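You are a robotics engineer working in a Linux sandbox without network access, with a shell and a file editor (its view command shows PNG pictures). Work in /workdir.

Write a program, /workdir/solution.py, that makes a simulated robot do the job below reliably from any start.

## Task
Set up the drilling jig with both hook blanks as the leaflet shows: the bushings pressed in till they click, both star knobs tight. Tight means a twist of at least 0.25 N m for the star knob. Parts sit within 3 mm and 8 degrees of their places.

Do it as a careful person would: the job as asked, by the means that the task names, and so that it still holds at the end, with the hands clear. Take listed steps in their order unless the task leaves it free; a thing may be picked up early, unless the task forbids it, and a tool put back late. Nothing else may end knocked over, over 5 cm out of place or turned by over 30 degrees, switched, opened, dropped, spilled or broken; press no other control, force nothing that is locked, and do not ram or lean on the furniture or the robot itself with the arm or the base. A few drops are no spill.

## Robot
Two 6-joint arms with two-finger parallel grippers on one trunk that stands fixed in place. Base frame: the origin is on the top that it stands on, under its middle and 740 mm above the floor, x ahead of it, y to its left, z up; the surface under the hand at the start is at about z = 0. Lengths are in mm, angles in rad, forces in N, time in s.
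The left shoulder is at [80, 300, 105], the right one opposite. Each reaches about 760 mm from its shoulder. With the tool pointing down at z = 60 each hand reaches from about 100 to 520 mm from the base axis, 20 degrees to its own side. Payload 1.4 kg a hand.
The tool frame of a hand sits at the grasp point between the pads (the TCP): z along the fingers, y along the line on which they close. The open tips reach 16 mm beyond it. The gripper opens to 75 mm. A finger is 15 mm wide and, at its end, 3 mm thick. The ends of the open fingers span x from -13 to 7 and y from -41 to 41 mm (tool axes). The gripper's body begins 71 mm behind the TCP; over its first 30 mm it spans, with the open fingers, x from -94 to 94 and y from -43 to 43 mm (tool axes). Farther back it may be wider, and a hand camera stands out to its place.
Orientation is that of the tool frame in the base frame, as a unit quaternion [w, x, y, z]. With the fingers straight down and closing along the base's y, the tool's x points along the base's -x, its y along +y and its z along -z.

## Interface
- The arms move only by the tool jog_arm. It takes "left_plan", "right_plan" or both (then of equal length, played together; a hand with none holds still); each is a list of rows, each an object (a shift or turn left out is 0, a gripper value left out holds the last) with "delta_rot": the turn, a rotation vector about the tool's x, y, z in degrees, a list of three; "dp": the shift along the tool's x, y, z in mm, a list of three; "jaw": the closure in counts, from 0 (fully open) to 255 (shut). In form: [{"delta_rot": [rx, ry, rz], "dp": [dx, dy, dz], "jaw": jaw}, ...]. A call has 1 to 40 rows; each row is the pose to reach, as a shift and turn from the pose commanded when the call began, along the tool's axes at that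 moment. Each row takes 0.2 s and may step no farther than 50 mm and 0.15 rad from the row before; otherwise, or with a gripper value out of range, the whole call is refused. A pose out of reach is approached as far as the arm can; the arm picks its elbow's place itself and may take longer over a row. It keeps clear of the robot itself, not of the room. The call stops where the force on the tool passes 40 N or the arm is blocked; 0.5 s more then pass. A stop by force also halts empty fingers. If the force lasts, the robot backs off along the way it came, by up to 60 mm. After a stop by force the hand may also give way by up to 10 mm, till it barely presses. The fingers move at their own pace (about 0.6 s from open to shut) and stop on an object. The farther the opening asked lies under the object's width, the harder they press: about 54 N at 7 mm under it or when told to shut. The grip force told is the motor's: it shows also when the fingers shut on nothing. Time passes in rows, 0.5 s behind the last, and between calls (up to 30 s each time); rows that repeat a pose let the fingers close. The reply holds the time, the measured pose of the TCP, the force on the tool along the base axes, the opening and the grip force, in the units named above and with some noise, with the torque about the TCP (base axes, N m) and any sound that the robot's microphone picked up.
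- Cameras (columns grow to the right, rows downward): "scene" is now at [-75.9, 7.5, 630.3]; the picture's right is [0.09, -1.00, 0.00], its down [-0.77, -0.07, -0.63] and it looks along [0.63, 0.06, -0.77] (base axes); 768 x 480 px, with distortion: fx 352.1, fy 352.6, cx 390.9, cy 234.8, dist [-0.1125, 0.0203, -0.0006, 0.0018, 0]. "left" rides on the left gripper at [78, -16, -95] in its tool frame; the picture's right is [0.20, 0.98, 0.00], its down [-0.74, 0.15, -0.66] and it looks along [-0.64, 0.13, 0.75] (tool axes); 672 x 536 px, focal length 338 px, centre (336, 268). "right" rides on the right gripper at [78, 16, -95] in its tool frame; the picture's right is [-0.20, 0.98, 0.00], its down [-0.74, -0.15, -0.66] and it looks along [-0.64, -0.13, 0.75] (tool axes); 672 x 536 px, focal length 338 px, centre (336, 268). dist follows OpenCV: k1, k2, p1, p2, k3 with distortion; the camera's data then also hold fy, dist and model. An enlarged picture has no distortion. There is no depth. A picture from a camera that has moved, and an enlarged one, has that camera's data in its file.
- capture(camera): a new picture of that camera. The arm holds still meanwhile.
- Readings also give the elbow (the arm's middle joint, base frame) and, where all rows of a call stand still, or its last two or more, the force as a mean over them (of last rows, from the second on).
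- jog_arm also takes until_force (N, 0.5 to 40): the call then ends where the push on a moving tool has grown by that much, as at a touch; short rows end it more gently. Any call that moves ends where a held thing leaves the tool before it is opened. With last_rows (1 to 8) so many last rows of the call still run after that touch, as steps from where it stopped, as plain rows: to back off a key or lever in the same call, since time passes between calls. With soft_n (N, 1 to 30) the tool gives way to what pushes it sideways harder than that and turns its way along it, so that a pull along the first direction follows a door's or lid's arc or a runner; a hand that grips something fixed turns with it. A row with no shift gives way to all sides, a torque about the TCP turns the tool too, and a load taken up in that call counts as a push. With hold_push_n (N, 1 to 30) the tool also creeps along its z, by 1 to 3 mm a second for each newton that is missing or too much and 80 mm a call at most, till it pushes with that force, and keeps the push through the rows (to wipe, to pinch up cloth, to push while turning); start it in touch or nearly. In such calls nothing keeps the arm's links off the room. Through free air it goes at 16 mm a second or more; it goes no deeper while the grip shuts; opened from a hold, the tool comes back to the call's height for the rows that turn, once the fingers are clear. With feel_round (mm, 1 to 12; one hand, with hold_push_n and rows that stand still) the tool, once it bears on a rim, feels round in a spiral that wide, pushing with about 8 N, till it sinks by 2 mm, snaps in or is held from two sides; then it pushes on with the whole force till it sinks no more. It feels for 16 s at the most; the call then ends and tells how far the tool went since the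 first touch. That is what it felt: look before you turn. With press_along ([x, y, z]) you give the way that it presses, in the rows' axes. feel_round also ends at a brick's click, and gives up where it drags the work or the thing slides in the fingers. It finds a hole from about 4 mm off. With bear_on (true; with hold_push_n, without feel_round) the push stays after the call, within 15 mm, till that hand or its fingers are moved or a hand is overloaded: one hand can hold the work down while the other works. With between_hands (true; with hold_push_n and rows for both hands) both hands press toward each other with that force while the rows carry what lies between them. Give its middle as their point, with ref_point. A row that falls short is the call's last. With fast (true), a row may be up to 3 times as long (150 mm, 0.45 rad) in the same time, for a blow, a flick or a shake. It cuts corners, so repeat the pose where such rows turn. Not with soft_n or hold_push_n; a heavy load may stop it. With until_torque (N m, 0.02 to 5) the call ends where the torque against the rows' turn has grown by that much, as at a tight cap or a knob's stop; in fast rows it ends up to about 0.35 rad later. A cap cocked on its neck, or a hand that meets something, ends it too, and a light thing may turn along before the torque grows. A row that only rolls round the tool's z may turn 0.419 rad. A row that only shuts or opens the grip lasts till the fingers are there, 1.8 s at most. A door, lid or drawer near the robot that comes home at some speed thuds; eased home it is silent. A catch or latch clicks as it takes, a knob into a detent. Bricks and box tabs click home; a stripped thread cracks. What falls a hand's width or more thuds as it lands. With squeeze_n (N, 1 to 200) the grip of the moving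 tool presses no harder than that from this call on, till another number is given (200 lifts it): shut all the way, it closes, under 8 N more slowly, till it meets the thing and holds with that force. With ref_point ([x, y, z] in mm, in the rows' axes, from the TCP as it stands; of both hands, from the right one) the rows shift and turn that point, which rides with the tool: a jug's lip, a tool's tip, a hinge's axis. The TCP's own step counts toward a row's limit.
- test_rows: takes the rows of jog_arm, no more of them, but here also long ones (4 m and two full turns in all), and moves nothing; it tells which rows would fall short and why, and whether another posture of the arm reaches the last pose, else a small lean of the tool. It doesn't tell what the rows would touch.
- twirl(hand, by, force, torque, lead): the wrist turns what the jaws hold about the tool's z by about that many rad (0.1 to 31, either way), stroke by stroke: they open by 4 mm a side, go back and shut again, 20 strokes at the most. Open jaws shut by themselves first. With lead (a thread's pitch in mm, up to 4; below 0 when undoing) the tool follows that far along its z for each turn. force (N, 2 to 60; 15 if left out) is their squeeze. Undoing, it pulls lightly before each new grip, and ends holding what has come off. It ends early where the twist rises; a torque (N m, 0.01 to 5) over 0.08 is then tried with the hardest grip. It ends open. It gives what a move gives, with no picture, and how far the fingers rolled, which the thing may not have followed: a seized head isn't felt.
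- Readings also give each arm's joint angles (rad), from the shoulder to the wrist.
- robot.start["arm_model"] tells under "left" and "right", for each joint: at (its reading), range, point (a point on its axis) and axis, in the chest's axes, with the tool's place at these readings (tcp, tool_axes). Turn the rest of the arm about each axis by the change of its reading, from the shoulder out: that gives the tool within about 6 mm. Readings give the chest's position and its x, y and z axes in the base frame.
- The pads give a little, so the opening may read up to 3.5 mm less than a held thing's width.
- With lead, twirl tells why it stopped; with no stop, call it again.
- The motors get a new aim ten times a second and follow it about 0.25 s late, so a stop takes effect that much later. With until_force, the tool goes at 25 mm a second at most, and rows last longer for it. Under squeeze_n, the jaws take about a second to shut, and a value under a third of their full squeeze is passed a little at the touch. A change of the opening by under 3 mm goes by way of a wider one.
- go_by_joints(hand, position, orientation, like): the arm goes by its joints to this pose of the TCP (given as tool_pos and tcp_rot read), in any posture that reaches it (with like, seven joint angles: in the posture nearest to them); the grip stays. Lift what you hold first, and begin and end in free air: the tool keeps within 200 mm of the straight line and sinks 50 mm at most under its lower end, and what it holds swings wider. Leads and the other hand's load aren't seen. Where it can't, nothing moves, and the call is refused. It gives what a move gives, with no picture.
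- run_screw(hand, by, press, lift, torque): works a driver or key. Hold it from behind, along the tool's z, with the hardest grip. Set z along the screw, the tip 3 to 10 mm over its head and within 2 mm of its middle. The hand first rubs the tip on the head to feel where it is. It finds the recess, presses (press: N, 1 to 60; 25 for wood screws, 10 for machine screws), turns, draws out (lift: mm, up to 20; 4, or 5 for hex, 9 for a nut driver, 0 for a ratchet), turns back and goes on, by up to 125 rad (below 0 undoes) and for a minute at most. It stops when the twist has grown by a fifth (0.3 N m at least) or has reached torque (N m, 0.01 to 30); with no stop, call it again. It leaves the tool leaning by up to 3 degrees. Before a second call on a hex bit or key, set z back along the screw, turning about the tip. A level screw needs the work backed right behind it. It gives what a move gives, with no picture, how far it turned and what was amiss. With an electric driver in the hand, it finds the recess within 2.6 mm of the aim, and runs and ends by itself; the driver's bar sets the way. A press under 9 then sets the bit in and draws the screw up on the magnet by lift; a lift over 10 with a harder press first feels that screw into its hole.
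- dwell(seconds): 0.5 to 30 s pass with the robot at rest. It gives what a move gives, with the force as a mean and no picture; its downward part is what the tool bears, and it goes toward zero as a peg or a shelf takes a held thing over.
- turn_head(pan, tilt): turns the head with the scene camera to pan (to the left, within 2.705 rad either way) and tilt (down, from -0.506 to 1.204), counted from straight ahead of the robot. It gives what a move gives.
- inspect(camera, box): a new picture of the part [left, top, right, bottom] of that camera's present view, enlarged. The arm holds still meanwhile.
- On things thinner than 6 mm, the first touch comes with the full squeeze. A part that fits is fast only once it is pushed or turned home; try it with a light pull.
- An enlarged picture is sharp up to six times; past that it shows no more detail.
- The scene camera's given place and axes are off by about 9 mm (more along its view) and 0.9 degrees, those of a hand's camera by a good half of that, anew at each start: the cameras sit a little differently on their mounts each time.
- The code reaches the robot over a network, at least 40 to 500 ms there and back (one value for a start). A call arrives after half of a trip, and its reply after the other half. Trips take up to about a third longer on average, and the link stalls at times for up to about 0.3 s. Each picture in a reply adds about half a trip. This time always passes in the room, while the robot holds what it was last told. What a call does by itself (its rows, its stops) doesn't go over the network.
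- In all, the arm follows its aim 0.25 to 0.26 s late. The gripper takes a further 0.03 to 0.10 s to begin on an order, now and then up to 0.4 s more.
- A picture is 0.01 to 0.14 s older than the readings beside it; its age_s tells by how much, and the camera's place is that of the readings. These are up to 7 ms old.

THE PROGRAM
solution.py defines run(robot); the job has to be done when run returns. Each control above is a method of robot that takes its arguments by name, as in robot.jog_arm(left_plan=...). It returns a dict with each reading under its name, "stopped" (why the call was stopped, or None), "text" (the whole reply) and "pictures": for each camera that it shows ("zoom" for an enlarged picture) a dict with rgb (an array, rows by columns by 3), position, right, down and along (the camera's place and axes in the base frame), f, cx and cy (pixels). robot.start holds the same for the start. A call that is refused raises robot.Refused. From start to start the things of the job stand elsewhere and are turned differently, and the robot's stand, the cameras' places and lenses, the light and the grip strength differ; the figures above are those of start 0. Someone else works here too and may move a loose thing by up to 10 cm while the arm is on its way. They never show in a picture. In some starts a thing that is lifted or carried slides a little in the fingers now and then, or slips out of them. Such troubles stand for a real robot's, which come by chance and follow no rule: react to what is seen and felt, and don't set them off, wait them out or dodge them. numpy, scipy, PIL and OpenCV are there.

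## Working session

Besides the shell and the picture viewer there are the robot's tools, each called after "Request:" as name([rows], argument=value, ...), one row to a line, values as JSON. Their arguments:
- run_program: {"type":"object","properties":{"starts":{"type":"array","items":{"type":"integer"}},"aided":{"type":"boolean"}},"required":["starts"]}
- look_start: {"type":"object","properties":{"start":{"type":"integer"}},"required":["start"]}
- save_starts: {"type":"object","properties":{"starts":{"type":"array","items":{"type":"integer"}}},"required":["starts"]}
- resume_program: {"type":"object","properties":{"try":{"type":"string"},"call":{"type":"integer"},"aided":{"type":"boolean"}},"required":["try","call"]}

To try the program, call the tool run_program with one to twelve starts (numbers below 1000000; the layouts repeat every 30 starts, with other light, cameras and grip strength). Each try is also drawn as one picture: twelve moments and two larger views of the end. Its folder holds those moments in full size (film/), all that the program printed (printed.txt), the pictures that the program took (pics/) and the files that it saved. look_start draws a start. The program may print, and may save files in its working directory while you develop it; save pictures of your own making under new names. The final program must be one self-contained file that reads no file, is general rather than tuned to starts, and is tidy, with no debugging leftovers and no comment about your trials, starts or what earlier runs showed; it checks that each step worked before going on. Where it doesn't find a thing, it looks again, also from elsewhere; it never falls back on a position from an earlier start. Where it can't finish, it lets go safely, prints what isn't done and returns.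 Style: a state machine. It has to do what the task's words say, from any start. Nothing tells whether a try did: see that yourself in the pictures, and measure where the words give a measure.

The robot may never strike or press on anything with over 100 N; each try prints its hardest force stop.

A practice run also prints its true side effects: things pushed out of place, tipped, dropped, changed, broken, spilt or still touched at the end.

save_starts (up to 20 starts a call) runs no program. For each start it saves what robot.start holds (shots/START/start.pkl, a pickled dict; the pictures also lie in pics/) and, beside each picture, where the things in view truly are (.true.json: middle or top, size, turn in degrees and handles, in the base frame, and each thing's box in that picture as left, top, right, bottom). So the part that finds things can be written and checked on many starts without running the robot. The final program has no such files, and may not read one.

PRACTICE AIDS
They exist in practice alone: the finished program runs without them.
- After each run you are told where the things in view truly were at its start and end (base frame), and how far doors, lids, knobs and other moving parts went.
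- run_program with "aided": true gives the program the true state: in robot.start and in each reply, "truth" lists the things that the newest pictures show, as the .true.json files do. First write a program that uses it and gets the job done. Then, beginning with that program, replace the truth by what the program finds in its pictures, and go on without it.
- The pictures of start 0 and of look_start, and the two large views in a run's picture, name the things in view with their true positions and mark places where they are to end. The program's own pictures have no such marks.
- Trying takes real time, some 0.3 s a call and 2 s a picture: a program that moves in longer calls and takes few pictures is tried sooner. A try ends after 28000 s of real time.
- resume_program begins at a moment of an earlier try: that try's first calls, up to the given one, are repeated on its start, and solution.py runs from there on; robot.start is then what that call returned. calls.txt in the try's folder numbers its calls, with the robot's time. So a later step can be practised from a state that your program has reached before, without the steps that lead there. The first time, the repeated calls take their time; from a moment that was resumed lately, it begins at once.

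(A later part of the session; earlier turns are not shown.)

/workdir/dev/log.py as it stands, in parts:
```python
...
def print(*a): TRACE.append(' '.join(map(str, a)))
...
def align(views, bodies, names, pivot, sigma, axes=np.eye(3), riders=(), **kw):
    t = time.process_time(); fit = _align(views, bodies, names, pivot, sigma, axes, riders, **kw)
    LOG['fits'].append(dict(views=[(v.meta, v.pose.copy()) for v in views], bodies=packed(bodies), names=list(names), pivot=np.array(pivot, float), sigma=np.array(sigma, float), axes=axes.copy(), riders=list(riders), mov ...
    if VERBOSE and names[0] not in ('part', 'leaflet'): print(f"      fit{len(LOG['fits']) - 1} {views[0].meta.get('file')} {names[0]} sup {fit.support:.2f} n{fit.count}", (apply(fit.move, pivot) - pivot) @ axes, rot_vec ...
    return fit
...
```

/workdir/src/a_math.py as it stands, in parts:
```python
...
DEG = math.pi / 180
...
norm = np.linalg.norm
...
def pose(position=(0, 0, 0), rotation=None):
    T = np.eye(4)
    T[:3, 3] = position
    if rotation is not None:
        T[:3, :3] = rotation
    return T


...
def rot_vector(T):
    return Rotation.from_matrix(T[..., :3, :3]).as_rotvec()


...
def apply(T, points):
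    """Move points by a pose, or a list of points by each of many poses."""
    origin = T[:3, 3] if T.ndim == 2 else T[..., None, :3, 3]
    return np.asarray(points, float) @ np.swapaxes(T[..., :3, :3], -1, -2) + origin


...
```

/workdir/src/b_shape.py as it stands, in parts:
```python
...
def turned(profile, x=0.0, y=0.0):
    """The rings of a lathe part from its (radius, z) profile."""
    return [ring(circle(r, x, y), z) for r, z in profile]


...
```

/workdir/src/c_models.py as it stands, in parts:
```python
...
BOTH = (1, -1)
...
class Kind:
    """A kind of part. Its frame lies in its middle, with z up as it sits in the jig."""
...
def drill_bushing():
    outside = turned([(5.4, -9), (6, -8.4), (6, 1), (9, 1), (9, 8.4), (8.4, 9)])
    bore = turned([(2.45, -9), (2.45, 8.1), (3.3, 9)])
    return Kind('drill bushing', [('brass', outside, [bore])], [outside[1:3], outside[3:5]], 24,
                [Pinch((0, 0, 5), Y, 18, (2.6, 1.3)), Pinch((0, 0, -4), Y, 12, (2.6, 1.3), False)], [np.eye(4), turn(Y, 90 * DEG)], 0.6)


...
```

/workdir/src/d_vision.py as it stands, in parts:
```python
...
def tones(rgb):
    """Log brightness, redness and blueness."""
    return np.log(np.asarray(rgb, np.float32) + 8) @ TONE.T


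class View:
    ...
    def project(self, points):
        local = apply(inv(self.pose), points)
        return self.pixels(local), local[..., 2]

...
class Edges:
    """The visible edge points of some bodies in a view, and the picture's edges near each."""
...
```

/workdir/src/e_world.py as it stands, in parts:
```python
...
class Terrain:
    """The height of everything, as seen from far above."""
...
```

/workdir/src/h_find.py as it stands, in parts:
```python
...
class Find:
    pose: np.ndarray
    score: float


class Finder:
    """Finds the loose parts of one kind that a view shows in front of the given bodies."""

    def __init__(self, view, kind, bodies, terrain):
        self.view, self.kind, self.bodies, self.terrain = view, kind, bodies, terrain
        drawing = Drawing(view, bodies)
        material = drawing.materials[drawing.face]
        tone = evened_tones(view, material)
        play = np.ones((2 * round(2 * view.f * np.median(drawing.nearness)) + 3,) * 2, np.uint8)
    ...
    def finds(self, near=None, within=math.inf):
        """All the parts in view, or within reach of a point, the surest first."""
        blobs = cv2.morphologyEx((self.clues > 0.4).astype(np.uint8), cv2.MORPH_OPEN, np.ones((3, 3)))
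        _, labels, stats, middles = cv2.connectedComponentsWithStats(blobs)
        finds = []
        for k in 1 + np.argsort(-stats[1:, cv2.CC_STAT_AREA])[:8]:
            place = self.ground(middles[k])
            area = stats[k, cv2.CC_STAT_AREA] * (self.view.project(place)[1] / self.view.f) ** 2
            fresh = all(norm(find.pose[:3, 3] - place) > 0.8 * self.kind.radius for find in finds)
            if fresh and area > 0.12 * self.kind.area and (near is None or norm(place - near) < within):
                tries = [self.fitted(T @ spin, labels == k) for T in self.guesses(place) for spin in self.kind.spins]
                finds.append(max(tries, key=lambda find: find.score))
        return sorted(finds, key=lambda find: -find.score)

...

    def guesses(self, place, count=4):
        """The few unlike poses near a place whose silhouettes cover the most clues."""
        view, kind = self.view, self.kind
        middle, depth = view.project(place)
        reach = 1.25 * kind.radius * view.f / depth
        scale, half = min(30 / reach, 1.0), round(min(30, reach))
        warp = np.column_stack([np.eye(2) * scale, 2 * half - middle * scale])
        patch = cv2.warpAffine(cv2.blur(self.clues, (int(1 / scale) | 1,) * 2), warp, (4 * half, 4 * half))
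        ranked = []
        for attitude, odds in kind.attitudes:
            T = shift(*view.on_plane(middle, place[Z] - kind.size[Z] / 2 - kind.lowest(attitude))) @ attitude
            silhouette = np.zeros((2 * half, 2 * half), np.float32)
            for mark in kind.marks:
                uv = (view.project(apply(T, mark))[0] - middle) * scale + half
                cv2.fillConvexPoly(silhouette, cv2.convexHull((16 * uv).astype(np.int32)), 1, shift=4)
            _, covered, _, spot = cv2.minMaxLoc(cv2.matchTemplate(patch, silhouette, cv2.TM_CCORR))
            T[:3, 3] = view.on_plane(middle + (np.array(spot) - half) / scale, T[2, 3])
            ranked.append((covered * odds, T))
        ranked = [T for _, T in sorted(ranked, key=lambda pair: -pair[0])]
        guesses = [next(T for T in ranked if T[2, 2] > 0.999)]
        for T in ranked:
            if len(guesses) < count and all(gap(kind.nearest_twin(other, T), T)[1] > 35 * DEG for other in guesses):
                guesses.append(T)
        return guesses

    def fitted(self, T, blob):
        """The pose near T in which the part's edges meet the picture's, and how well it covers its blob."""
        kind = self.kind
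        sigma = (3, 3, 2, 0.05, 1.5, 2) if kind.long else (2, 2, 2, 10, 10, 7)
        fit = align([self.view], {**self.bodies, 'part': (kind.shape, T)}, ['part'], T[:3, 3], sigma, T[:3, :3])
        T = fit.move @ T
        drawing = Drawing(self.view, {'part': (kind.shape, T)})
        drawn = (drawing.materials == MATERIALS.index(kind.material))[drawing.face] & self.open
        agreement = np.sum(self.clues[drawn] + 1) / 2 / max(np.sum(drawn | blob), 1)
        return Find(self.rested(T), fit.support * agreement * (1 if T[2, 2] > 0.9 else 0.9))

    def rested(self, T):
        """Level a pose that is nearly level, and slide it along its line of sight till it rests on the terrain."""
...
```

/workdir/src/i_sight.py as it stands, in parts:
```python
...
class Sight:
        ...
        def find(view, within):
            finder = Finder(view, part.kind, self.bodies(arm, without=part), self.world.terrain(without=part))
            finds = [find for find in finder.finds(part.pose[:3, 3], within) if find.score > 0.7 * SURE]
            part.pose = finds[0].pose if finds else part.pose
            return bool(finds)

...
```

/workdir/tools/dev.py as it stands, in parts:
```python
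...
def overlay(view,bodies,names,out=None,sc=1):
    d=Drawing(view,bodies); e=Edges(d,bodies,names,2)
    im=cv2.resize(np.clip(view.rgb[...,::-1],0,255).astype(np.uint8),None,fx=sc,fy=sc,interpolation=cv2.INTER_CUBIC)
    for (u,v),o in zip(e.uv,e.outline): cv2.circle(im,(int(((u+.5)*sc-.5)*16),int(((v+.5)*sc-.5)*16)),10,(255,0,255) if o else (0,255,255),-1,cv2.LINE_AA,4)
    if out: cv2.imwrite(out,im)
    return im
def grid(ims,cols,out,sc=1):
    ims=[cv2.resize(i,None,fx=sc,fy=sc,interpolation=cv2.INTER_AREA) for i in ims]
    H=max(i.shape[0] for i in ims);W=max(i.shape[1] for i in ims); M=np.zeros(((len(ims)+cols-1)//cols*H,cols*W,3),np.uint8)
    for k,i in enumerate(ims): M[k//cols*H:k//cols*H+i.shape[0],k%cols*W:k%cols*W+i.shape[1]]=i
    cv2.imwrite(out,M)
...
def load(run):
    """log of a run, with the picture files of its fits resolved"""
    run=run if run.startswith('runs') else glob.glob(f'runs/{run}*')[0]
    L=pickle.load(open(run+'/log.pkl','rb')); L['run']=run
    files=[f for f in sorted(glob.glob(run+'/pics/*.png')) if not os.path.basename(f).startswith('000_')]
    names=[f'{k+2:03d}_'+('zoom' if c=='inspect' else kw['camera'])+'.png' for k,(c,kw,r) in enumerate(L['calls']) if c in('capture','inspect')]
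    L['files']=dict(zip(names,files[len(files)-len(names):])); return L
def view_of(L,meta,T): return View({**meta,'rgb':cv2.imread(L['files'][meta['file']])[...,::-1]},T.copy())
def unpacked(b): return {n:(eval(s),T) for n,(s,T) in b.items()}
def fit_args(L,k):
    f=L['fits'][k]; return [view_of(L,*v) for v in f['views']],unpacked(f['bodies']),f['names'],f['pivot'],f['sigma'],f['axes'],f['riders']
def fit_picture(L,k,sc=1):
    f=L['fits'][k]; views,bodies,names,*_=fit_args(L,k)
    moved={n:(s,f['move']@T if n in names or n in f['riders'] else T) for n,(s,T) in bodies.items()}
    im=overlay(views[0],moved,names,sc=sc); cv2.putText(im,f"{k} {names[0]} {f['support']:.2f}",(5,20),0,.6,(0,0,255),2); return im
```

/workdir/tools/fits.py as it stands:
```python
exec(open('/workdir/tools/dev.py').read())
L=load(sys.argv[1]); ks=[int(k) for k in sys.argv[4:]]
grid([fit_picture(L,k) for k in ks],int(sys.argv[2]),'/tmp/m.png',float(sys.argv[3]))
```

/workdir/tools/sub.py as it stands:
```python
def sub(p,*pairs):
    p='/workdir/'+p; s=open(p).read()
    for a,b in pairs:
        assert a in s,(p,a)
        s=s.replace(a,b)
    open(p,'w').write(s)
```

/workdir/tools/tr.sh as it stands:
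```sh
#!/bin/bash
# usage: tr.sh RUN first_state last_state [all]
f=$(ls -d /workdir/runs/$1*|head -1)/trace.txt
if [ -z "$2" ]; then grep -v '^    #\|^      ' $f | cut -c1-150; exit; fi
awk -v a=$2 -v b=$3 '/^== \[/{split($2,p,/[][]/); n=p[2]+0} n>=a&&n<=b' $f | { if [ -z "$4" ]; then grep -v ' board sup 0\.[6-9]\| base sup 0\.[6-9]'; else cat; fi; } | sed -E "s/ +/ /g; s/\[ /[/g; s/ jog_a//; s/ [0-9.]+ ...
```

```bash
cd /workdir; tools/tr.sh 015_start16 12 13 all; tools/tr.sh 015_start16 18 20;  tools/tr.sh 015_start16 38 39;  tools/tr.sh 015_start16 44 58
```

```text
== [12] call 50 t89 INSERT left blank 
 fit150 052 board sup 0.79 n740 [-0.77 -1.55 1.86] [-0.19 -0.14 -0.27]
 fit151 052 base sup 0.89 n297 [-0.09 0.24 0. ] [-0. 0. -0.12]
 fit152 052 nest plate 0 sup 0.78 n183 [0.01 -0.99 0. ] [-0. -0. 0.14]
 fit153 053 hook blank 0 sup 0.77 n98 [-0.77 1.02 1.11] [-1.51 -1.16 -0.62]
 #53 t90.6 l n1 tool [10.86 49.69 69.82] F [0.7, -0.5, 0.6] Tz 0.05 w 23.0 55.9 
 fit154 055 board sup 0.83 n748 [0.52 -0.35 0.08] [0.02 -0.11 0.07]
 fit155 055 base sup 0.80 n284 [-0.03 -0.01 0. ] [-0. -0. -0.02]
 fit156 055 nest plate 0 sup 0.73 n205 [0.05 -0. 0. ] [-0. -0. 0.02]
 fit157 056 hook blank 0 sup 0.78 n107 [-0.21 0.06 0.32] [0.36 -0.17 0.01]
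 #56 t94.9 l n13 {hp1.5} tool [8.24 49.91 60.88] F [3.3, -3.3, 5.9] Tz 0.02 w 23.0 56.0 
 #57 t99.5 l n19 {hp1.5} tool [8.62 50.61 61.05] F [2.6, -2.5, 5.0] Tz 0.06 w 23.0 55.9 
 #58 t104.0 l n19 {hp1.5} tool [10.12 51.79 55.06] F [3.7, -4.6, 2.1] Tz -0.01 w 23.0 56.4 
 #59 t105.3 l n3 {hp4} tool [10.14 51.7 54.36] F [3.3, -4.0, 4.8] Tz -0.01 w 23.0 56.3 
 fit158 061 board sup 0.84 n710 [0.61 2.18 -0.77] [0.15 0.05 0.2 ]
 fit159 061 hook blank 0 sup 0.78 n36 [-0.13 -0.07 -0.07] [-0.1 0.22 0.18]
 misfit [2. 0.2]
 #61 t107.0 l n1 tool [6.91 53.02 54.75] F [0.5, -1.8, 2.3] Tz -0.02 w 36.9 0.0 
 #62 t108.3 l n3 tool [9.69 50.87 75.66] F [-3.7, 3.3, -1.0] Tz 0.03 w 36.9 0.0 
 #63 t109.3 l n1 tool [9.03 50.78 95.46] F [-3.8, 3.9, -2.0] Tz -0.01 w 36.9 0.1 
== [13] call 63 t109 CHECK left blank 
 fit160 065 board sup 0.71 n793 [0.79 -0.38 -1.26] [0.39 0.36 0.15]
 fit161 066 hook blank 0 sup 0.66 n163 [0.03 3.28 0.34] [-0.09 -0.04 -0.37]
 misfit [3.4 0.4]
The left blank is not in its place yet.
 fit162 067 board sup 0.77 n785 [-0.15 1.82 0.02] [-0.11 -0.05 0.01]
 find17 067 hook blank 0.4s | 0.52 [16.9 48.8 46.3] t0 y-90
 find18 068 hook blank 0.4s | 0.47 [17. 49. 46.5] t0 y-90
== [18] call 78 t123 INSERT left blank 
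 fit184 080 nest plate 0 sup 0.78 n180 [0.46 0.25 0. ] [-0. -0. -0.19]
 fit185 081 hook blank 0 sup 0.68 n92 [-1.79 0.22 2.21] [1.46 -0.89 0.19]
 #81 t127.7 l n13 {hp1.5} tool [10.77 54.4 68.2 ] F [2.8, -1.9, 5.9] Tz 0.02 w 22.8 56.1 
 #82 t132.2 l n19 {hp1.5} tool [11.5 55.7 68.45] F [2.1, -2.3, 4.6] Tz 0.03 w 22.6 55.9 
 #83 t136.7 l n19 {hp1.5} tool [11.39 55.91 67.96] F [3.5, -3.3, 5.5] Tz 0.0 w 22.6 56.0 
 #84 t137.9 l n2 tool [9.85 57.95 73.68] F [-1.9, 1.0, -1.5] Tz 0.03 w 22.6 55.8 
== [19] call 84 t138 INSERT left blank 
 fit188 086 nest plate 0 sup 0.75 n182 [-0.46 0.11 0. ] [-0. -0. 0.2]
 fit189 087 hook blank 0 sup 0.79 n91 [-1.81 0.35 1.77] [0.8 -1.76 -0.32]
 #87 t142.1 l n13 {hp1.5} tool [9.9 58.16 67.45] F [1.8, -1.4, 0.6] Tz 0.03 w 22.6 55.7 
 #88 t146.7 l n19 {hp1.5} tool [10.14 57.15 61.52] F [2.8, -3.5, 4.0] Tz 0.06 w 22.6 55.4 
 #89 t148.0 l n3 {hp4} tool [10.15 57.36 61.34] F [2.6, -2.7, 5.1] Tz 0.0 w 22.6 55.8 
 fit191 091 hook blank 0 sup 0.84 n25 [0.09 0.13 -0.25] [-0.33 0.23 -0.22]
 misfit [1.5 0.3]
 #91 t149.7 l n1 tool [9.86 57.17 60.65] F [-0.3, 1.5, 0.4] Tz 0.0 w 37.6 0.0 
 #92 t151.0 l n3 tool [9.39 57.52 79.97] F [0.4, 0.7, -0.9] Tz 0.03 w 37.6 0.1 
 #93 t151.9 l n1 tool [9.28 57.84 101.33] F [-3.8, 3.4, -1.7] Tz 0.0 w 37.6 0.2 
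== [20] call 93 t152 CHECK left blank 
 fit193 096 hook blank 0 sup 0.70 n182 [1.21 -1.28 -1.18] [-0.22 -2.47 0.39]
 misfit [2.4 -0.2]
== [38] call 149 t239 INSERT right blank 
 fit259 151 nest plate 0 sup 0.88 n155 [0.41 0.32 0. ] [-0. 0. -0.28]
 fit260 152 hook blank 1 sup 0.71 n102 [0.67 -0.02 -0.03] [-0.38 0.93 -0.07]
 #152 t240.7 l n1 tool [9.7 -36.03 68.56] F [4.4, -4.5, -0.1] Tz 0.04 w 23.0 55.6 
 fit263 154 nest plate 0 sup 0.73 n164 [0.11 -0.15 0. ] [-0. 0. -0.08]
 fit264 155 hook blank 1 sup 0.70 n106 [0.18 0. -0.18] [0.04 0.11 -0.07]
 #155 t244.9 l n13 {hp1.5} tool [12.45 -40.8 60.98] F [3.2, -3.5, 4.9] Tz -0.01 w 23.0 55.7 
 #156 t249.4 l n19 {hp1.5} tool [10.04 -38.14 60.65] F [3.6, -3.5, 4.8] Tz -0.01 w 23.0 56.3 
 #157 t254.0 l n19 {hp1.5} tool [10.47 -36.94 54.43] F [3.8, -3.8, 4.0] Tz 0.0 w 23.0 56.0 
 #158 t255.3 l n3 {hp4} tool [10.57 -36.83 53.83] F [2.9, -3.1, 5.9] Tz 0.02 w 23.0 56.3 
 fit266 160 hook blank 1 sup 0.75 n28 [0.02 0.02 -0.15] [-0.1 0.12 -0.04]
 misfit [2.5 1.7]
 #160 t257.0 l n1 tool [10.49 -36.73 53.83] F [1.1, -1.6, 3.6] Tz 0.02 w 37.0 0.2 
 #161 t258.3 l n3 tool [9.29 -35.96 74.46] F [-2.0, 2.2, -1.0] Tz 0.02 w 36.9 0.1 
 #162 t259.5 l n2 tool [8.74 -35.03 91.43] F [3.2, -4.7, 1.4] Tz 0.03 w 36.9 0.1 
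== [39] call 162 t260 CHECK right blank 
 fit268 165 hook blank 1 sup 0.66 n123 [-0.73 0.07 0.68] [0.18 0.41 -0.44]
 misfit [1.1 0.9]
== [44] call 175 t279 INSERT guide bar 
 fit275 178 guide bar 0 sup 0.91 n192 [-0.14 -0.03 0.23] [-0. -0.1 -0.03]
 #178 t283.4 r n13 {hp1.5} tool [10.24 -4.3 83.74] F [-4.0, -2.8, -3.6] Tz -0.01 w 27.6 56.1 
 #179 t287.9 r n19 {hp1.5} tool [10.01 -3.69 75.29] F [-3.3, -2.2, -3.0] Tz -0.01 w 27.6 56.2 
 #180 t290.1 r n7 {hp4} tool [10.13 -4.51 74.59] F [1.7, 2.5, 7.5] Tz 0.0 w 27.6 56.3 
 fit277 182 guide bar 0 sup 0.97 n192 [0.21 0.02 -0.31] [-0.13 0.62 0.23]
 misfit [0.8 11.4]
 #182 t292.1 r n4 tool [8.75 -5.2 88.99] F [-1.9, -1.7, -2.5] Tz 0.01 w 27.6 55.8 
== [45] call 182 t292 INSERT guide bar 
 fit280 185 guide bar 0 sup 0.97 n195 [-0.01 0.03 -0.02] [0. -0.07 -0.04]
 #185 t296.3 r n13 {hp1.5} tool [9.98 -5.64 83. ] F [1.3, 0.0, -0.4] Tz -0.02 w 27.6 55.4 
 #186 t300.9 r n19 {hp1.5} tool [9.81 -4.91 72.49] F [-2.9, -1.8, -1.5] Tz -0.01 w 27.6 56.2 
 #187 t302.8 r n6 {hp4} tool [9.33 -5.11 65. ] F [2.4, 2.3, 3.7] Tz -0.04 w 27.6 55.9 
 fit282 189 guide bar 0 sup 0.98 n192 [0.02 0.02 -0.06] [-0.11 0.11 0.06]
 misfit [0.2 1.9]
 #189 t304.4 r n1 tool [8.24 -6.09 63.15] F [1.5, 0.2, 0.5] Tz 0.01 w 40.5 0.1 
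 #190 t305.6 r n2 tool [8.48 -6.79 78.04] F [-0.4, -0.3, -1.2] Tz 0.0 w 40.5 0.0 
 #191 t306.5 r n1 tool [7.01 -6.57 98.39] F [0.0, -0.4, -1.6] Tz 0.05 w 40.5 0.1 
== [46] call 191 t306 CHECK guide bar 
 fit284 193 guide bar 0 sup 0.96 n226 [0.14 -0.86 0.99] [-0.19 -0.16 0.05]
 misfit [0.9 1.4]
== [47] call 192 t306 CHOOSE guide bar 
== [48] call 192 t306 APPROACH left bushing right lean 21 cost 22.0 final False
 #193 t316.5 r n14 tool [153.53 -49.64 81.87] F [3.5, 1.4, 1.6] Tz 0.07 w 30.6 0.1 
 fit285 195 board sup 1.00 n89 [3. -0.03 1.76] [0.37 -0.14 -0.42]
 find31 195 drill bushing 0.3s | 0.53 [156.9 -51.1 12. ] t152 y133
 find32 196 drill bushing 0.4s | 0.48 [162. -53.1 8.8] t86 y-169
== [49] call 195 t316 GRASP left bushing right lean 18 cost 34.4 final False
 #196 t319.4 r n3 tool [151.57 -59.66 43.34] F [-4.0, -1.7, 0.2] Tz -0.03 w 30.6 0.1 
 fit294 198 drill bushing 1 sup 0.61 n140 [0.39 0.72 -1.11] [-0.59 0.42 -0.15]
 #198 t321.5 r n3 {until_force: 14} tool [153.67 -50.77 21.38] F [-5.0, -3.3, 1.9] Tz -0.05 w 30.4 0.1 
 #199 t322.4 r n1 tool [154.09 -52.47 21.24] F [4.4, 1.9, 4.2] Tz -0.02 w 30.4 0.0 
 #200 t323.6 r n1 tool [153.6 -52.41 20.31] F [-2.4, -1.3, 0.0] Tz 0.01 w 16.3 56.0 
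 #201 t324.7 r n2 tool [151.61 -56.81 37.94] F [2.4, 1.7, -1.1] Tz -0.01 w 16.3 56.2 
 fit295 203 drill bushing 1 sup 0.45 n78 [0.63 0.34 -1.16] [1.29 -2.18 1.29]
== [50] call 202 t325 CARRY left bushing 
 #203 t329.0 r n15 tool [-176.42 44.38 47.27] F [-0.9, -0.8, 1.0] Tz -0.03 w 16.3 56.4 
 #204 t330.1 r n2 tool [-174.47 47.27 36.09] F [-0.5, -0.2, 1.5] Tz 0.0 w 16.3 56.4 
== [51] call 204 t330 SET_DOWN left bushing 
 fit296 206 board sup 0.57 n527 [1.78 0.56 -0.38] [0.65 -0.11 0.02]
 fit297 207 drill bushing 1 sup 0.75 n71 [3.7 0.84 -6.45] [0.82 0.32 1.62]
 #207 t332.8 r n5 {until_force: 8} tool [-175.61 46.01 22.05] F [0.7, 2.0, 2.7] Tz 0.0 w 16.3 56.3 stopped in row 5 (right hand): the force on the tool changed by as much as was asked
 #208 t333.9 r n1 tool [-174.74 46.36 22.19] F [-1.9, -1.1, 1.1] Tz -0.02 w 31.4 0.0 
 #209 t335.3 r n3 tool [-174.83 47.5 41.99] F [0.1, 0.3, -1.5] Tz -0.01 w 31.4 0.1 
 #210 t336.2 r n1 tool [-174.65 47.82 62.43] F [-0.3, 0.1, -2.2] Tz 0.03 w 31.4 0.1 
== [52] call 210 t336 CHOOSE left bushing 
== [53] call 210 t336 APPROACH left bushing right lean 46 cost 18.1 final False
 #211 t343.9 r n4 tool [-182.38 35.35 80.44] F [1.2, 1.0, 0.4] Tz 0.08 w 31.4 0.0 
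 find33 213 drill bushing 0.3s | 0.80 [-170.7 51.6 9.1] t180 y-129
 find34 214 drill bushing 0.4s | 0.60 [-170.4 52. 8.9] t180 y-129
== [54] call 213 t344 APPROACH left bushing right lean -30 cost 40.6 final False
 #214 t349.6 r n15 tool [-177.87 58.03 69.75] F [-0.5, -1.9, -1.3] Tz -0.03 w 31.4 0.1 
 fit307 216 board sup 0.57 n381 [-1.06 1.46 -1.7 ] [0.28 -0.5 -0.3 ]
 find35 216 drill bushing 0.2s | 0.66 [-170.4 47.1 10.8] t166 y-83
 find36 217 drill bushing 0.4s | 0.56 [-171.4 46.2 8.9] t0 y-8
== [55] call 216 t350 APPROACH left bushing right lean -7 cost 1.7 final True
 #217 t356.0 r n20 tool [-166.65 44.21 81.81] F [2.3, 1.5, 0.8] Tz 0.05 w 31.4 0.0 
 find37 219 drill bushing 0.3s | 0.86 [-173.2 50.1 9.1] t0 y4
 find38 220 drill bushing 0.4s | 0.72 [-173.1 50. 9.1] t0 y9
== [56] call 219 t356 GRASP left bushing right lean -7 cost 0.7 final True
 #220 t358.8 r n2 tool [-173.18 49.28 50.42] F [0.6, 0.6, 0.6] Tz -0.03 w 31.4 0.0 
 fit325 222 drill bushing 1 sup 0.24 n106 [-2.06 1.28 -0.06] [-0.05 -0.14 -0.68]
== [57] call 221 t359 APPROACH left bushing right lean -7 cost 0.7 final True
 #222 t360.3 r n1 tool [-170.36 51.13 80.94] F [-0.2, -0.1, -3.0] Tz 0.03 w 31.4 0.1 
 find39 224 drill bushing 0.3s | 0.86 [-173.3 50.6 9.1] t0 y3
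 find40 225 drill bushing 0.4s | 0.70 [-173.4 50.5 9.1] t0 y9
== [58] call 224 t360 GRASP left bushing right lean -8 cost 1.2 final True
 #225 t363.3 r n3 tool [-170.25 49.41 49.48] F [0.7, 3.0, 0.6] Tz 0.05 w 31.4 0.1 
 fit335 227 drill bushing 1 sup 0.25 n106 [1.62 0.9 -0.09] [-0.08 -0.16 -0. ]
```

```bash
cd /workdir; export OMP_NUM_THREADS=1; python tools/fits.py 015_start16 2 1 152 153 160 161
```

```text
(no output)
```

View /tmp/m.png

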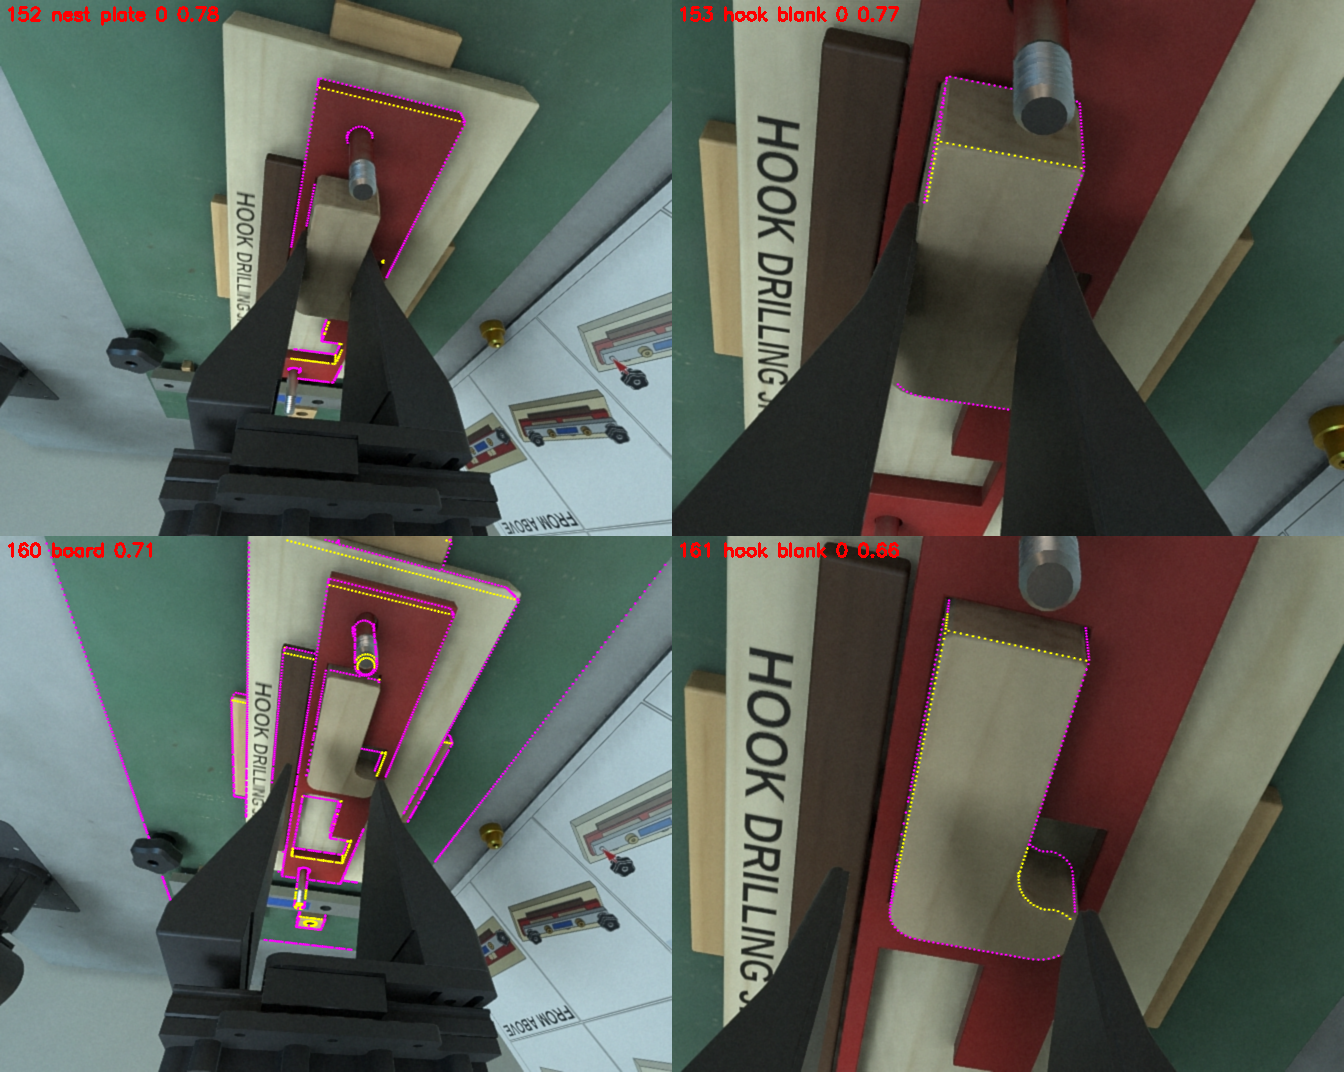

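```bash
cd /workdir; export OMP_NUM_THREADS=1; cat > /tmp/t.py <<'E'
exec(open('/workdir/tools/dev.py').read())
L=load('015_start16')
for k in (150,154,158,160,162):
    views,bodies,names,pivot,sigma,axes,riders=fit_args(L,k)
    print(k,'sigma',sigma)
    for sg,nm in ((sigma,names),((3,3,3,1,1,1),names),((3,3,3,1,1,1),['board','fittings','base']),((3,3,3,1,1,1),['base']),((3,3,3,1,1,1),[names[-1]]),((3,3,3,1,1,1),['board','fittings'])):
        f=align(views,bodies,nm,pivot,sg,axes,riders); print('  ',nm,f'{f.support:.2f}',f.count,apply(f.move,pivot)-pivot,rot_vector(f.move)/DEG)
print({n:T[:3,3] for n,(s,T) in bodies.items() if n in names})
im=fit_picture(L,160,3); cv2.imwrite('/tmp/m.png',im[:1100,550:1700])
E
python /tmp/t.py
```

```text
150 sigma [1.17 1.09 1.14 0.31 0.31 0.3 ]
   ['board', 'fittings', 'base', 'nest plate 0'] 0.79 740 [-0.77 -1.55  1.86] [-0.19 -0.14 -0.27]
   ['board', 'fittings', 'base', 'nest plate 0'] 0.79 745 [-0.8  -1.69  1.87] [-0.18 -0.15 -0.27]
   ['board', 'fittings', 'base'] 0.89 562 [-0.72 -1.35  1.87] [-0.15 -0.11 -0.29]
   ['base'] 0.88 290 [-0.71 -1.2   2.03] [-0.33 -0.08 -0.38]
   ['nest plate 0'] 0.74 182 [-1.08 -2.29  1.82] [-0.26 -0.47 -0.23]
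   ['board', 'fittings'] 0.88 273 [-0.84 -1.97  1.86] [-0.12 -0.14 -0.21]
154 sigma [1.09 1.06 1.09 0.3  0.3  0.3 ]
   ['board', 'fittings', 'base', 'nest plate 0'] 0.83 748 [ 0.52 -0.35  0.08] [ 0.02 -0.11  0.07]
   ['board', 'fittings', 'base', 'nest plate 0'] 0.83 750 [ 0.52 -0.35  0.07] [ 0.02 -0.11  0.07]
   ['board', 'fittings', 'base'] 0.87 549 [ 0.51 -0.36  0.05] [ 0.04 -0.11  0.07]
   ['base'] 0.80 280 [ 0.48 -0.27  0.16] [-0.11 -0.14  0.05]
   ['nest plate 0'] 0.74 202 [ 0.36 -0.33  0.03] [-0.07 -0.4   0.07]
   ['board', 'fittings'] 0.88 266 [ 0.45 -0.65  0.02] [ 0.07 -0.13  0.08]
158 sigma [2.5 2.5 1.5 0.6 0.6 0.6]
   ['board', 'fittings', 'base', 'nest plate 0'] 0.84 710 [ 0.61  2.18 -0.77] [0.15 0.05 0.2 ]
   ['board', 'fittings', 'base', 'nest plate 0'] 0.83 712 [ 0.61  2.18 -0.78] [0.15 0.05 0.2 ]
   ['board', 'fittings', 'base'] 0.89 515 [ 0.83  2.2  -0.72] [0.22 0.15 0.21]
   ['base'] 0.88 267 [ 0.81  2.26 -0.61] [0.06 0.15 0.19]
   ['nest plate 0'] 0.76 207 [ 0.21  2.15 -0.81] [ 0.05 -0.06  0.01]
   ['board', 'fittings'] 0.90 252 [ 0.75  1.5  -0.73] [0.27 0.13 0.23]
160 sigma [1.06 1.05 1.06 0.3  0.3  0.3 ]
   ['board', 'fittings', 'base', 'nest plate 0'] 0.71 793 [ 0.79 -0.38 -1.26] [0.39 0.36 0.15]
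   ['board', 'fittings', 'base', 'nest plate 0'] 0.85 794 [ 0.51  2.47 -1.12] [0.21 0.24 0.18]
   ['board', 'fittings', 'base'] 0.92 507 [ 0.13  2.32 -1.13] [0.23 0.12 0.22]
   ['base'] 0.88 247 [ 0.21  2.35 -1.03] [0.21 0.19 0.22]
   ['nest plate 0'] 0.82 273 [ 0.67  2.7  -1.23] [ 0.12  0.01 -0.01]
   ['board', 'fittings'] 0.95 267 [ 0.23 -0.52 -1.2 ] [0.37 0.16 0.21]
162 sigma [1.05 1.04 1.05 0.3  0.3  0.29]
   ['board', 'fittings', 'base', 'nest plate 0'] 0.77 785 [-0.15  1.82  0.02] [-0.11 -0.05  0.01]
   ['board', 'fittings', 'base', 'nest plate 0'] 0.83 783 [-0.3   2.86  0.1 ] [-0.19 -0.11  0.02]
   ['board', 'fittings', 'base'] 0.91 506 [-0.7   2.72  0.09] [-0.16 -0.23  0.07]
   ['base'] 0.84 246 [-0.6   2.76  0.2 ] [-0.19 -0.15  0.06]
   ['nest plate 0'] 0.81 283 [ 0.06  3.12 -0.04] [-0.29 -0.2  -0.16]
   ['board', 'fittings'] 0.95 265 [-0.6  -0.13  0.04] [-0.02 -0.2   0.06]
{'board': array([0., 0., 0.]), 'fittings': array([0., 0., 0.]), 'base': array([14.83, -0.12,  0.01]), 'nest plate 0': array([18.15, -0.87, 33.01])}
```

View /tmp/m.png

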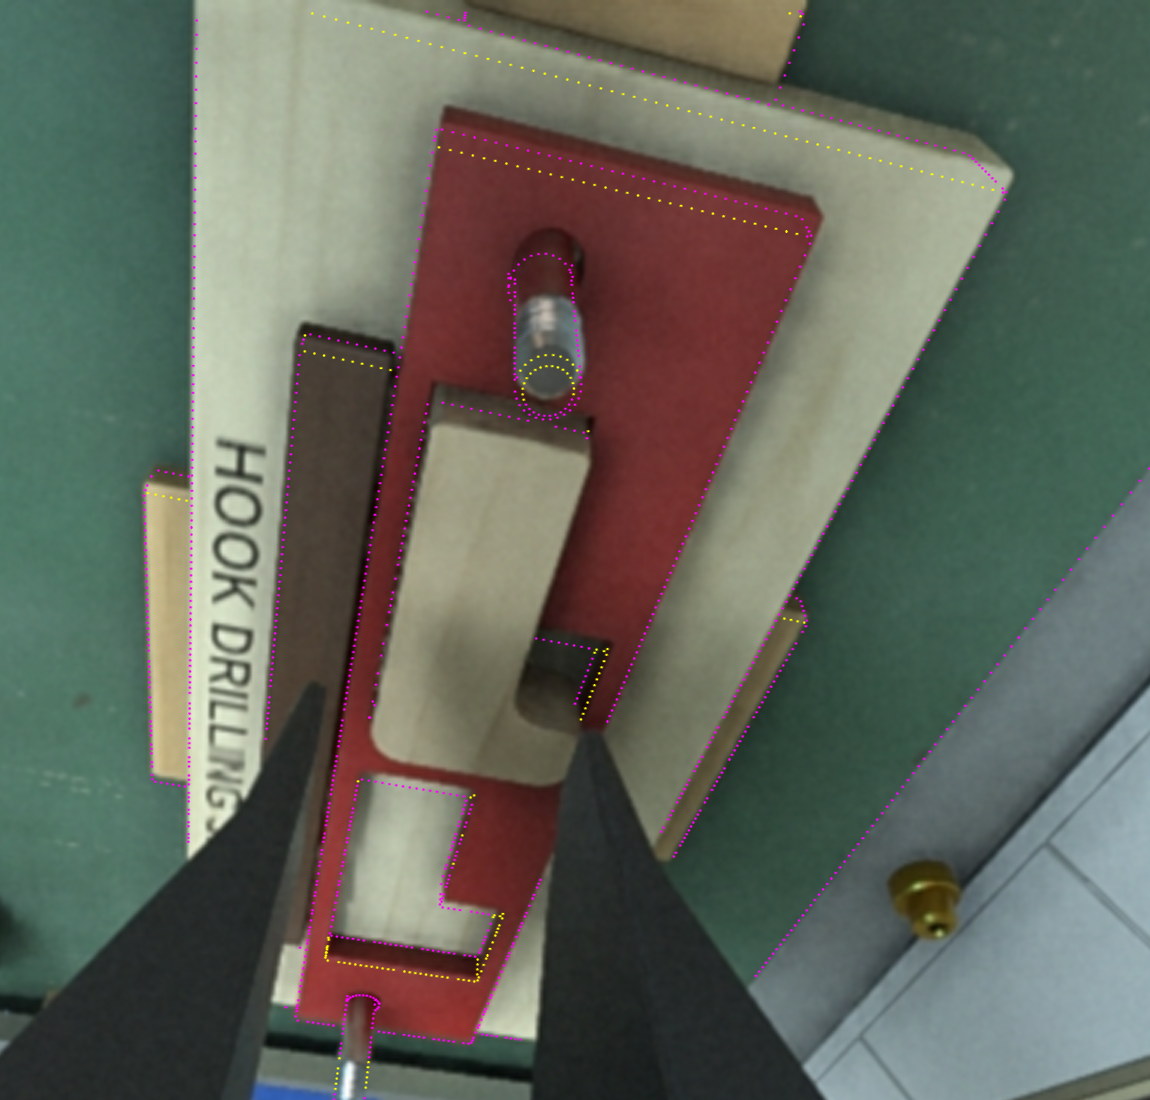

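```bash
cd /workdir; export OMP_NUM_THREADS=1; cat > tools/finds.py <<'E'
# usage: finds.py RUN:k ...   re-runs logged finds, crops with overlay -> /tmp/m.png
exec(open('/workdir/tools/dev.py').read())
def finder_of(L,k):
    f=L['finds'][k]; v=view_of(L,*f['view']); bodies=unpacked(f['bodies']); kind=eval(f['kind'])
    return Finder(v,kind,bodies,Terrain({n:b for n,b in bodies.items() if 'finger' not in n and 'limb' not in n})),f
def crop(v,kind,T,bodies=None,size=220):
    uv,d=v.project(T[:3,3]); sc=size/(2.9*kind.radius*v.f/d)
    im=overlay(v,{**bodies,'p':(kind.shape,T)},['p'],sc=sc) if bodies is not None else cv2.resize(np.clip(v.rgb[...,::-1]*1.3,0,255).astype(np.uint8),None,fx=sc,fy=sc,interpolation=cv2.INTER_CUBIC)
    return cv2.getRectSubPix(im,(size,size),tuple(float(a) for a in uv*sc))
def tilt(T): return math.degrees(math.acos(np.clip(T[2,2],-1,1)))
if __name__=='__main__':
    ims=[]; logs={}
    for a in sys.argv[1:]:
        r,k=a.split(':'); L=logs.get(r) or logs.setdefault(r,load(r)); F,f=finder_of(L,int(k)); t=time.time(); out=F.finds(*f['args'])
        print(a,f'{time.time()-t:.1f}s',[(round(o.score,2),o.pose[:3,3].round(1),round(tilt(o.pose))) for o in out])
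        if out: ims+=[crop(F.view,F.kind,out[0].pose),crop(F.view,F.kind,out[0].pose,F.bodies)]
    grid(ims,6,'/tmp/m.png')
E
python tools/finds.py 015_start16:{31,32,33,34,35,36,37,38,40}
```

```text
015_start16:31 0.3s [(np.float64(0.53), array([156.9, -51.1,  12. ]), 152)]
015_start16:32 0.4s [(np.float64(0.48), array([162. , -53.1,   8.8]), 86)]
015_start16:33 0.3s [(np.float64(0.8), array([-170.7,   51.6,    9.1]), 180)]
015_start16:34 0.4s [(np.float64(0.6), array([-170.4,   52. ,    8.9]), 180)]
015_start16:35 0.3s [(np.float64(0.66), array([-170.4,   47.1,   10.8]), 166)]
015_start16:36 0.4s [(np.float64(0.56), array([-171.4,   46.2,    8.9]), 0)]
015_start16:37 0.3s [(np.float64(0.86), array([-173.2,   50.1,    9.1]), 0)]
015_start16:38 0.4s [(np.float64(0.72), array([-173.1,   50. ,    9.1]), 0)]
015_start16:40 0.4s [(np.float64(0.7), array([-173.4,   50.5,    9.1]), 0)]
```

View /tmp/m.png

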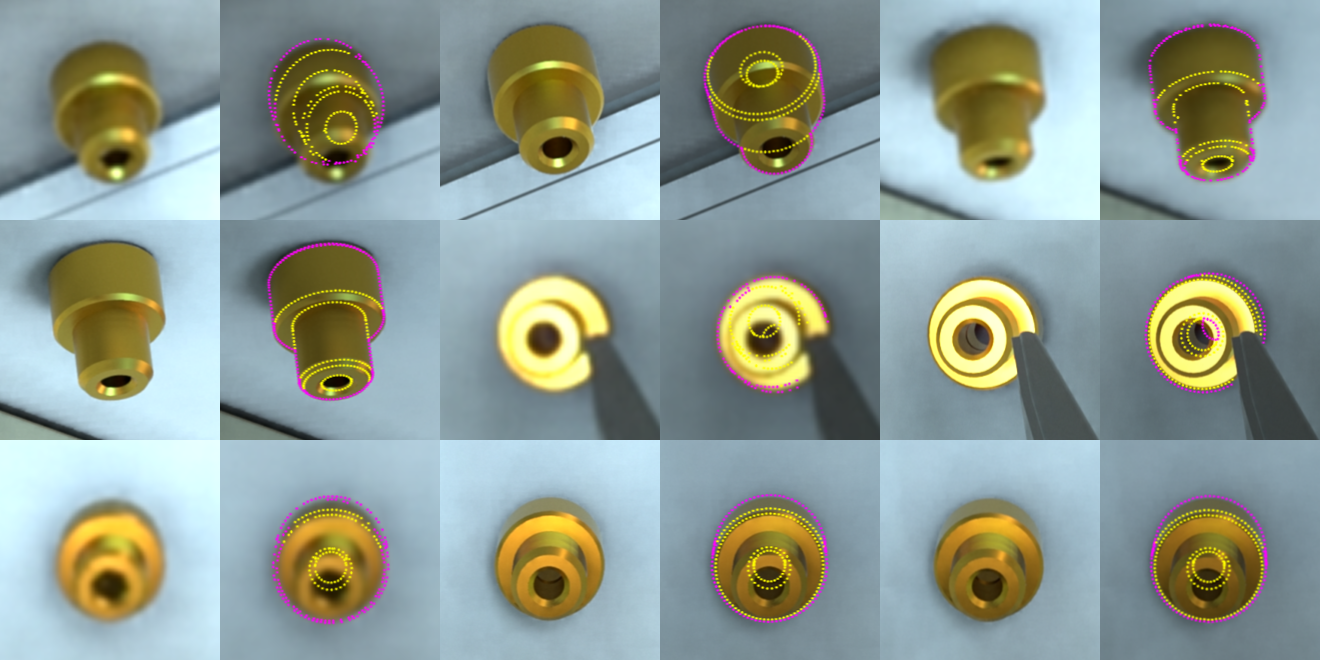

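```bash
cd /workdir; export OMP_NUM_THREADS=1; python - <<'E'
exec(open('tools/sub.py').read())
sub('src/c_models.py',('''    outside = turned([(5.4, -9), (6, -8.4), (6, 1), (9, 1), (9, 8.4), (8.4, 9)])
    bore = turned([(2.45, -9), (2.45, 8.1), (3.3, 9)])
    return Kind('drill bushing', [('brass', outside, [bore])], [outside[1:3], outside[3:5]], 24,''','''    outside = turned([(4.8, -9), (6, -7.8), (6, 1), (8.3, 1), (9, 1.7), (9, 8.3), (8.3, 9)])
    bore = turned([(3.2, -9), (2.5, -8.3), (2.5, 8.3), (3.2, 9)])
    return Kind('drill bushing', [('brass', outside, [bore])], [outside[:3], outside[3:]], 24,'''))
sub('src/h_find.py',
('''    score: float

''','''    score: float        # how sure it is that there is such a part
    merit: float        # how well this attitude explains the picture

'''),
("finds.append(max(tries, key=lambda find: find.score))","finds.append(max(tries, key=lambda find: find.merit))"),
("def guesses(self, place, count=4):","def guesses(self, place, count=6):"),
("        guesses = [next(T for T in ranked if T[2, 2] > 0.999)]\n","        guesses = [T for side in BOTH for T in [T for T in ranked if side * T[2, 2] > 0.999][:1]]\n"),
('''        return Find(self.rested(T), fit.support * agreement * (1 if T[2, 2] > 0.9 else 0.9))
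''','''        score = fit.support * agreement
        merit = math.sqrt(score) * self.resemblance(drawing, T, drawn | blob) * (1 if abs(T[2, 2]) > 0.98 else 0.93)
        return Find(self.rested(T), score, merit)

    def resemblance(self, drawing, T, region):
        """How well all edges of the drawn part, the inner ones too, correlate with the picture's in a region."""
        edges = Edges(drawing, {'part': (self.kind.shape, T)}, ['part'], 1)
        blur = max(0.45 * self.view.f / self.view.project(T[:3, 3])[1], 1.0)
        left, top, width, height = cv2.boundingRect(cv2.dilate(region.astype(np.uint8), np.ones((9, 9), np.uint8)))
        if not len(edges.uv) or not width:
            return 0.0
        box = np.s_[top:top + height, left:left + width]
        down, across = np.gradient(cv2.GaussianBlur(tones(self.view.rgb[box]), (0, 0), 0.4 * blur), axis=(0, 1))
        slope = (across + 1j * down) * blur
        seen = np.sum(slope ** 2, -1) / (np.sum(np.abs(slope) ** 2, -1) + C0 ** 2)
        drawn = np.zeros(self.open.shape, complex)
        u, v = np.round(edges.uv).astype(int).T
        drawn[v, u] = (edges.normal @ (1, 1j)) ** 2
        inside = (cv2.dilate(region[box].astype(np.uint8), np.ones((5, 5), np.uint8)) & self.open[box])[..., None]
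        a, b = (cv2.GaussianBlur(np.dstack([field.real, field.imag]), (0, 0), k * blur) * inside for field, k in ((seen, 0.5), (drawn[box], 0.9)))
        return max(np.sum(a * b) / (norm(a) * norm(b) + 1e-9), 0.0)
'''),("class Finder:","C0 = 0.1\n\n\nclass Finder:"))
E
cat > tools/att.py <<'E'
# attitude test set: python tools/att.py KIND
exec(open('/workdir/tools/finds.py').read().split("if __name__")[0])
kind=eval(sys.argv[1]); name=[n for n,k in NAMED.items() if k is kind][0]; cases=[]
for r in sorted(glob.glob('runs/01[02]_*')):
    L=load(r); b=np.array([o for o in L['truth'] if 'board' in o['name']][0]['centre'])*[1,1,0]
    for meta,T,bod in L['survey'][1:]:
        v=view_of(L,meta,T); bodies={n:x for n,x in unpacked(bod).items() if 'limb' not in n}; F=None
        for o in [o for o in L['truth'] if o['name']==name]:
            c=o['centre']-b
            if v.inside(v.project(c)[0],30): F=F or Finder(v,kind,bodies,Terrain(bodies)); cases.append((r[5:]+' survey',F,c,o['tilt']))
for line in open('tools/labels.txt'):
    r,kn,t,*ks=line.split()
    if kn==sys.argv[1]:
        L=load(r)
        for k in ks: F,f=finder_of(L,int(k)); cases.append((f'{r}:{k}',F,f['out'][0][0][:3,3],float(t)))
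_fitted=Finder.fitted; tries=[]
def fitted(self,*a): f=_fitted(self,*a); tries.append(f); return f
Finder.fitted=fitted; bad=0; ims=[]; margins=[]
for nm,F,c,t in cases:
    tries.clear(); out=F.finds(c,kind.radius+8)
    if not out: print(nm,'none'); continue
    good=[f.merit for f in tries if abs(tilt(f.pose)-t)<15]; wrong=[f for f in tries if abs(tilt(f.pose)-t)>=15]; w=max(wrong,key=lambda f:f.merit) if wrong else None
    g=max(good,default=0); m=g/(w.merit+1e-6) if w else 9; margins.append(min(m,2))
    if m<1.05 or (t>20 and 'survey' not in nm): print(nm,t,f'good {g:.2f} wrong {w.merit:.2f} t{tilt(w.pose):.0f} score {out[0].score:.2f}')
    if m<1: bad+=1; ims+=[crop(F.view,kind,out[0].pose),crop(F.view,kind,out[0].pose,F.bodies)]
print('bad',bad,'of',len(cases),'mean margin',np.mean(margins))
if ims: grid(ims[:24],6,'/tmp/m.png')
E
echo "015_start16 BUSHING 180 31 32 33 34 35 36 37 38 40" > tools/labels.txt
(python tools/att.py KNOB > /tmp/k.txt &) ; python tools/att.py BUSHING; sleep 20; cat /tmp/k.txt
```

```text
012_start9 survey 156 good 0.43 wrong 0.47 t0 score 0.48
015_start16:31 180.0 good 0.65 wrong 0.36 t66 score 0.82
015_start16:32 180.0 good 0.57 wrong 0.30 t87 score 0.73
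015_start16:33 180.0 good 0.60 wrong 0.41 t114 score 0.90
015_start16:34 180.0 good 0.57 wrong 0.31 t116 score 0.71
015_start16:35 180.0 good 0.63 wrong 0.55 t0 score 0.55
015_start16:36 180.0 good 0.64 wrong 0.37 t0 score 0.53
015_start16:37 180.0 good 0.77 wrong 0.60 t0 score 0.86
015_start16:38 180.0 good 0.65 wrong 0.52 t0 score 0.60
015_start16:40 180.0 good 0.67 wrong 0.51 t0 score 0.63
bad 1 of 42 mean margin 1.5754101436489767
012_start14 survey none
012_start16 survey none
012_start2 survey 90 good 0.17 wrong 0.34 t112 score 0.57
bad 1 of 32 mean margin 1.5011326041064492
```

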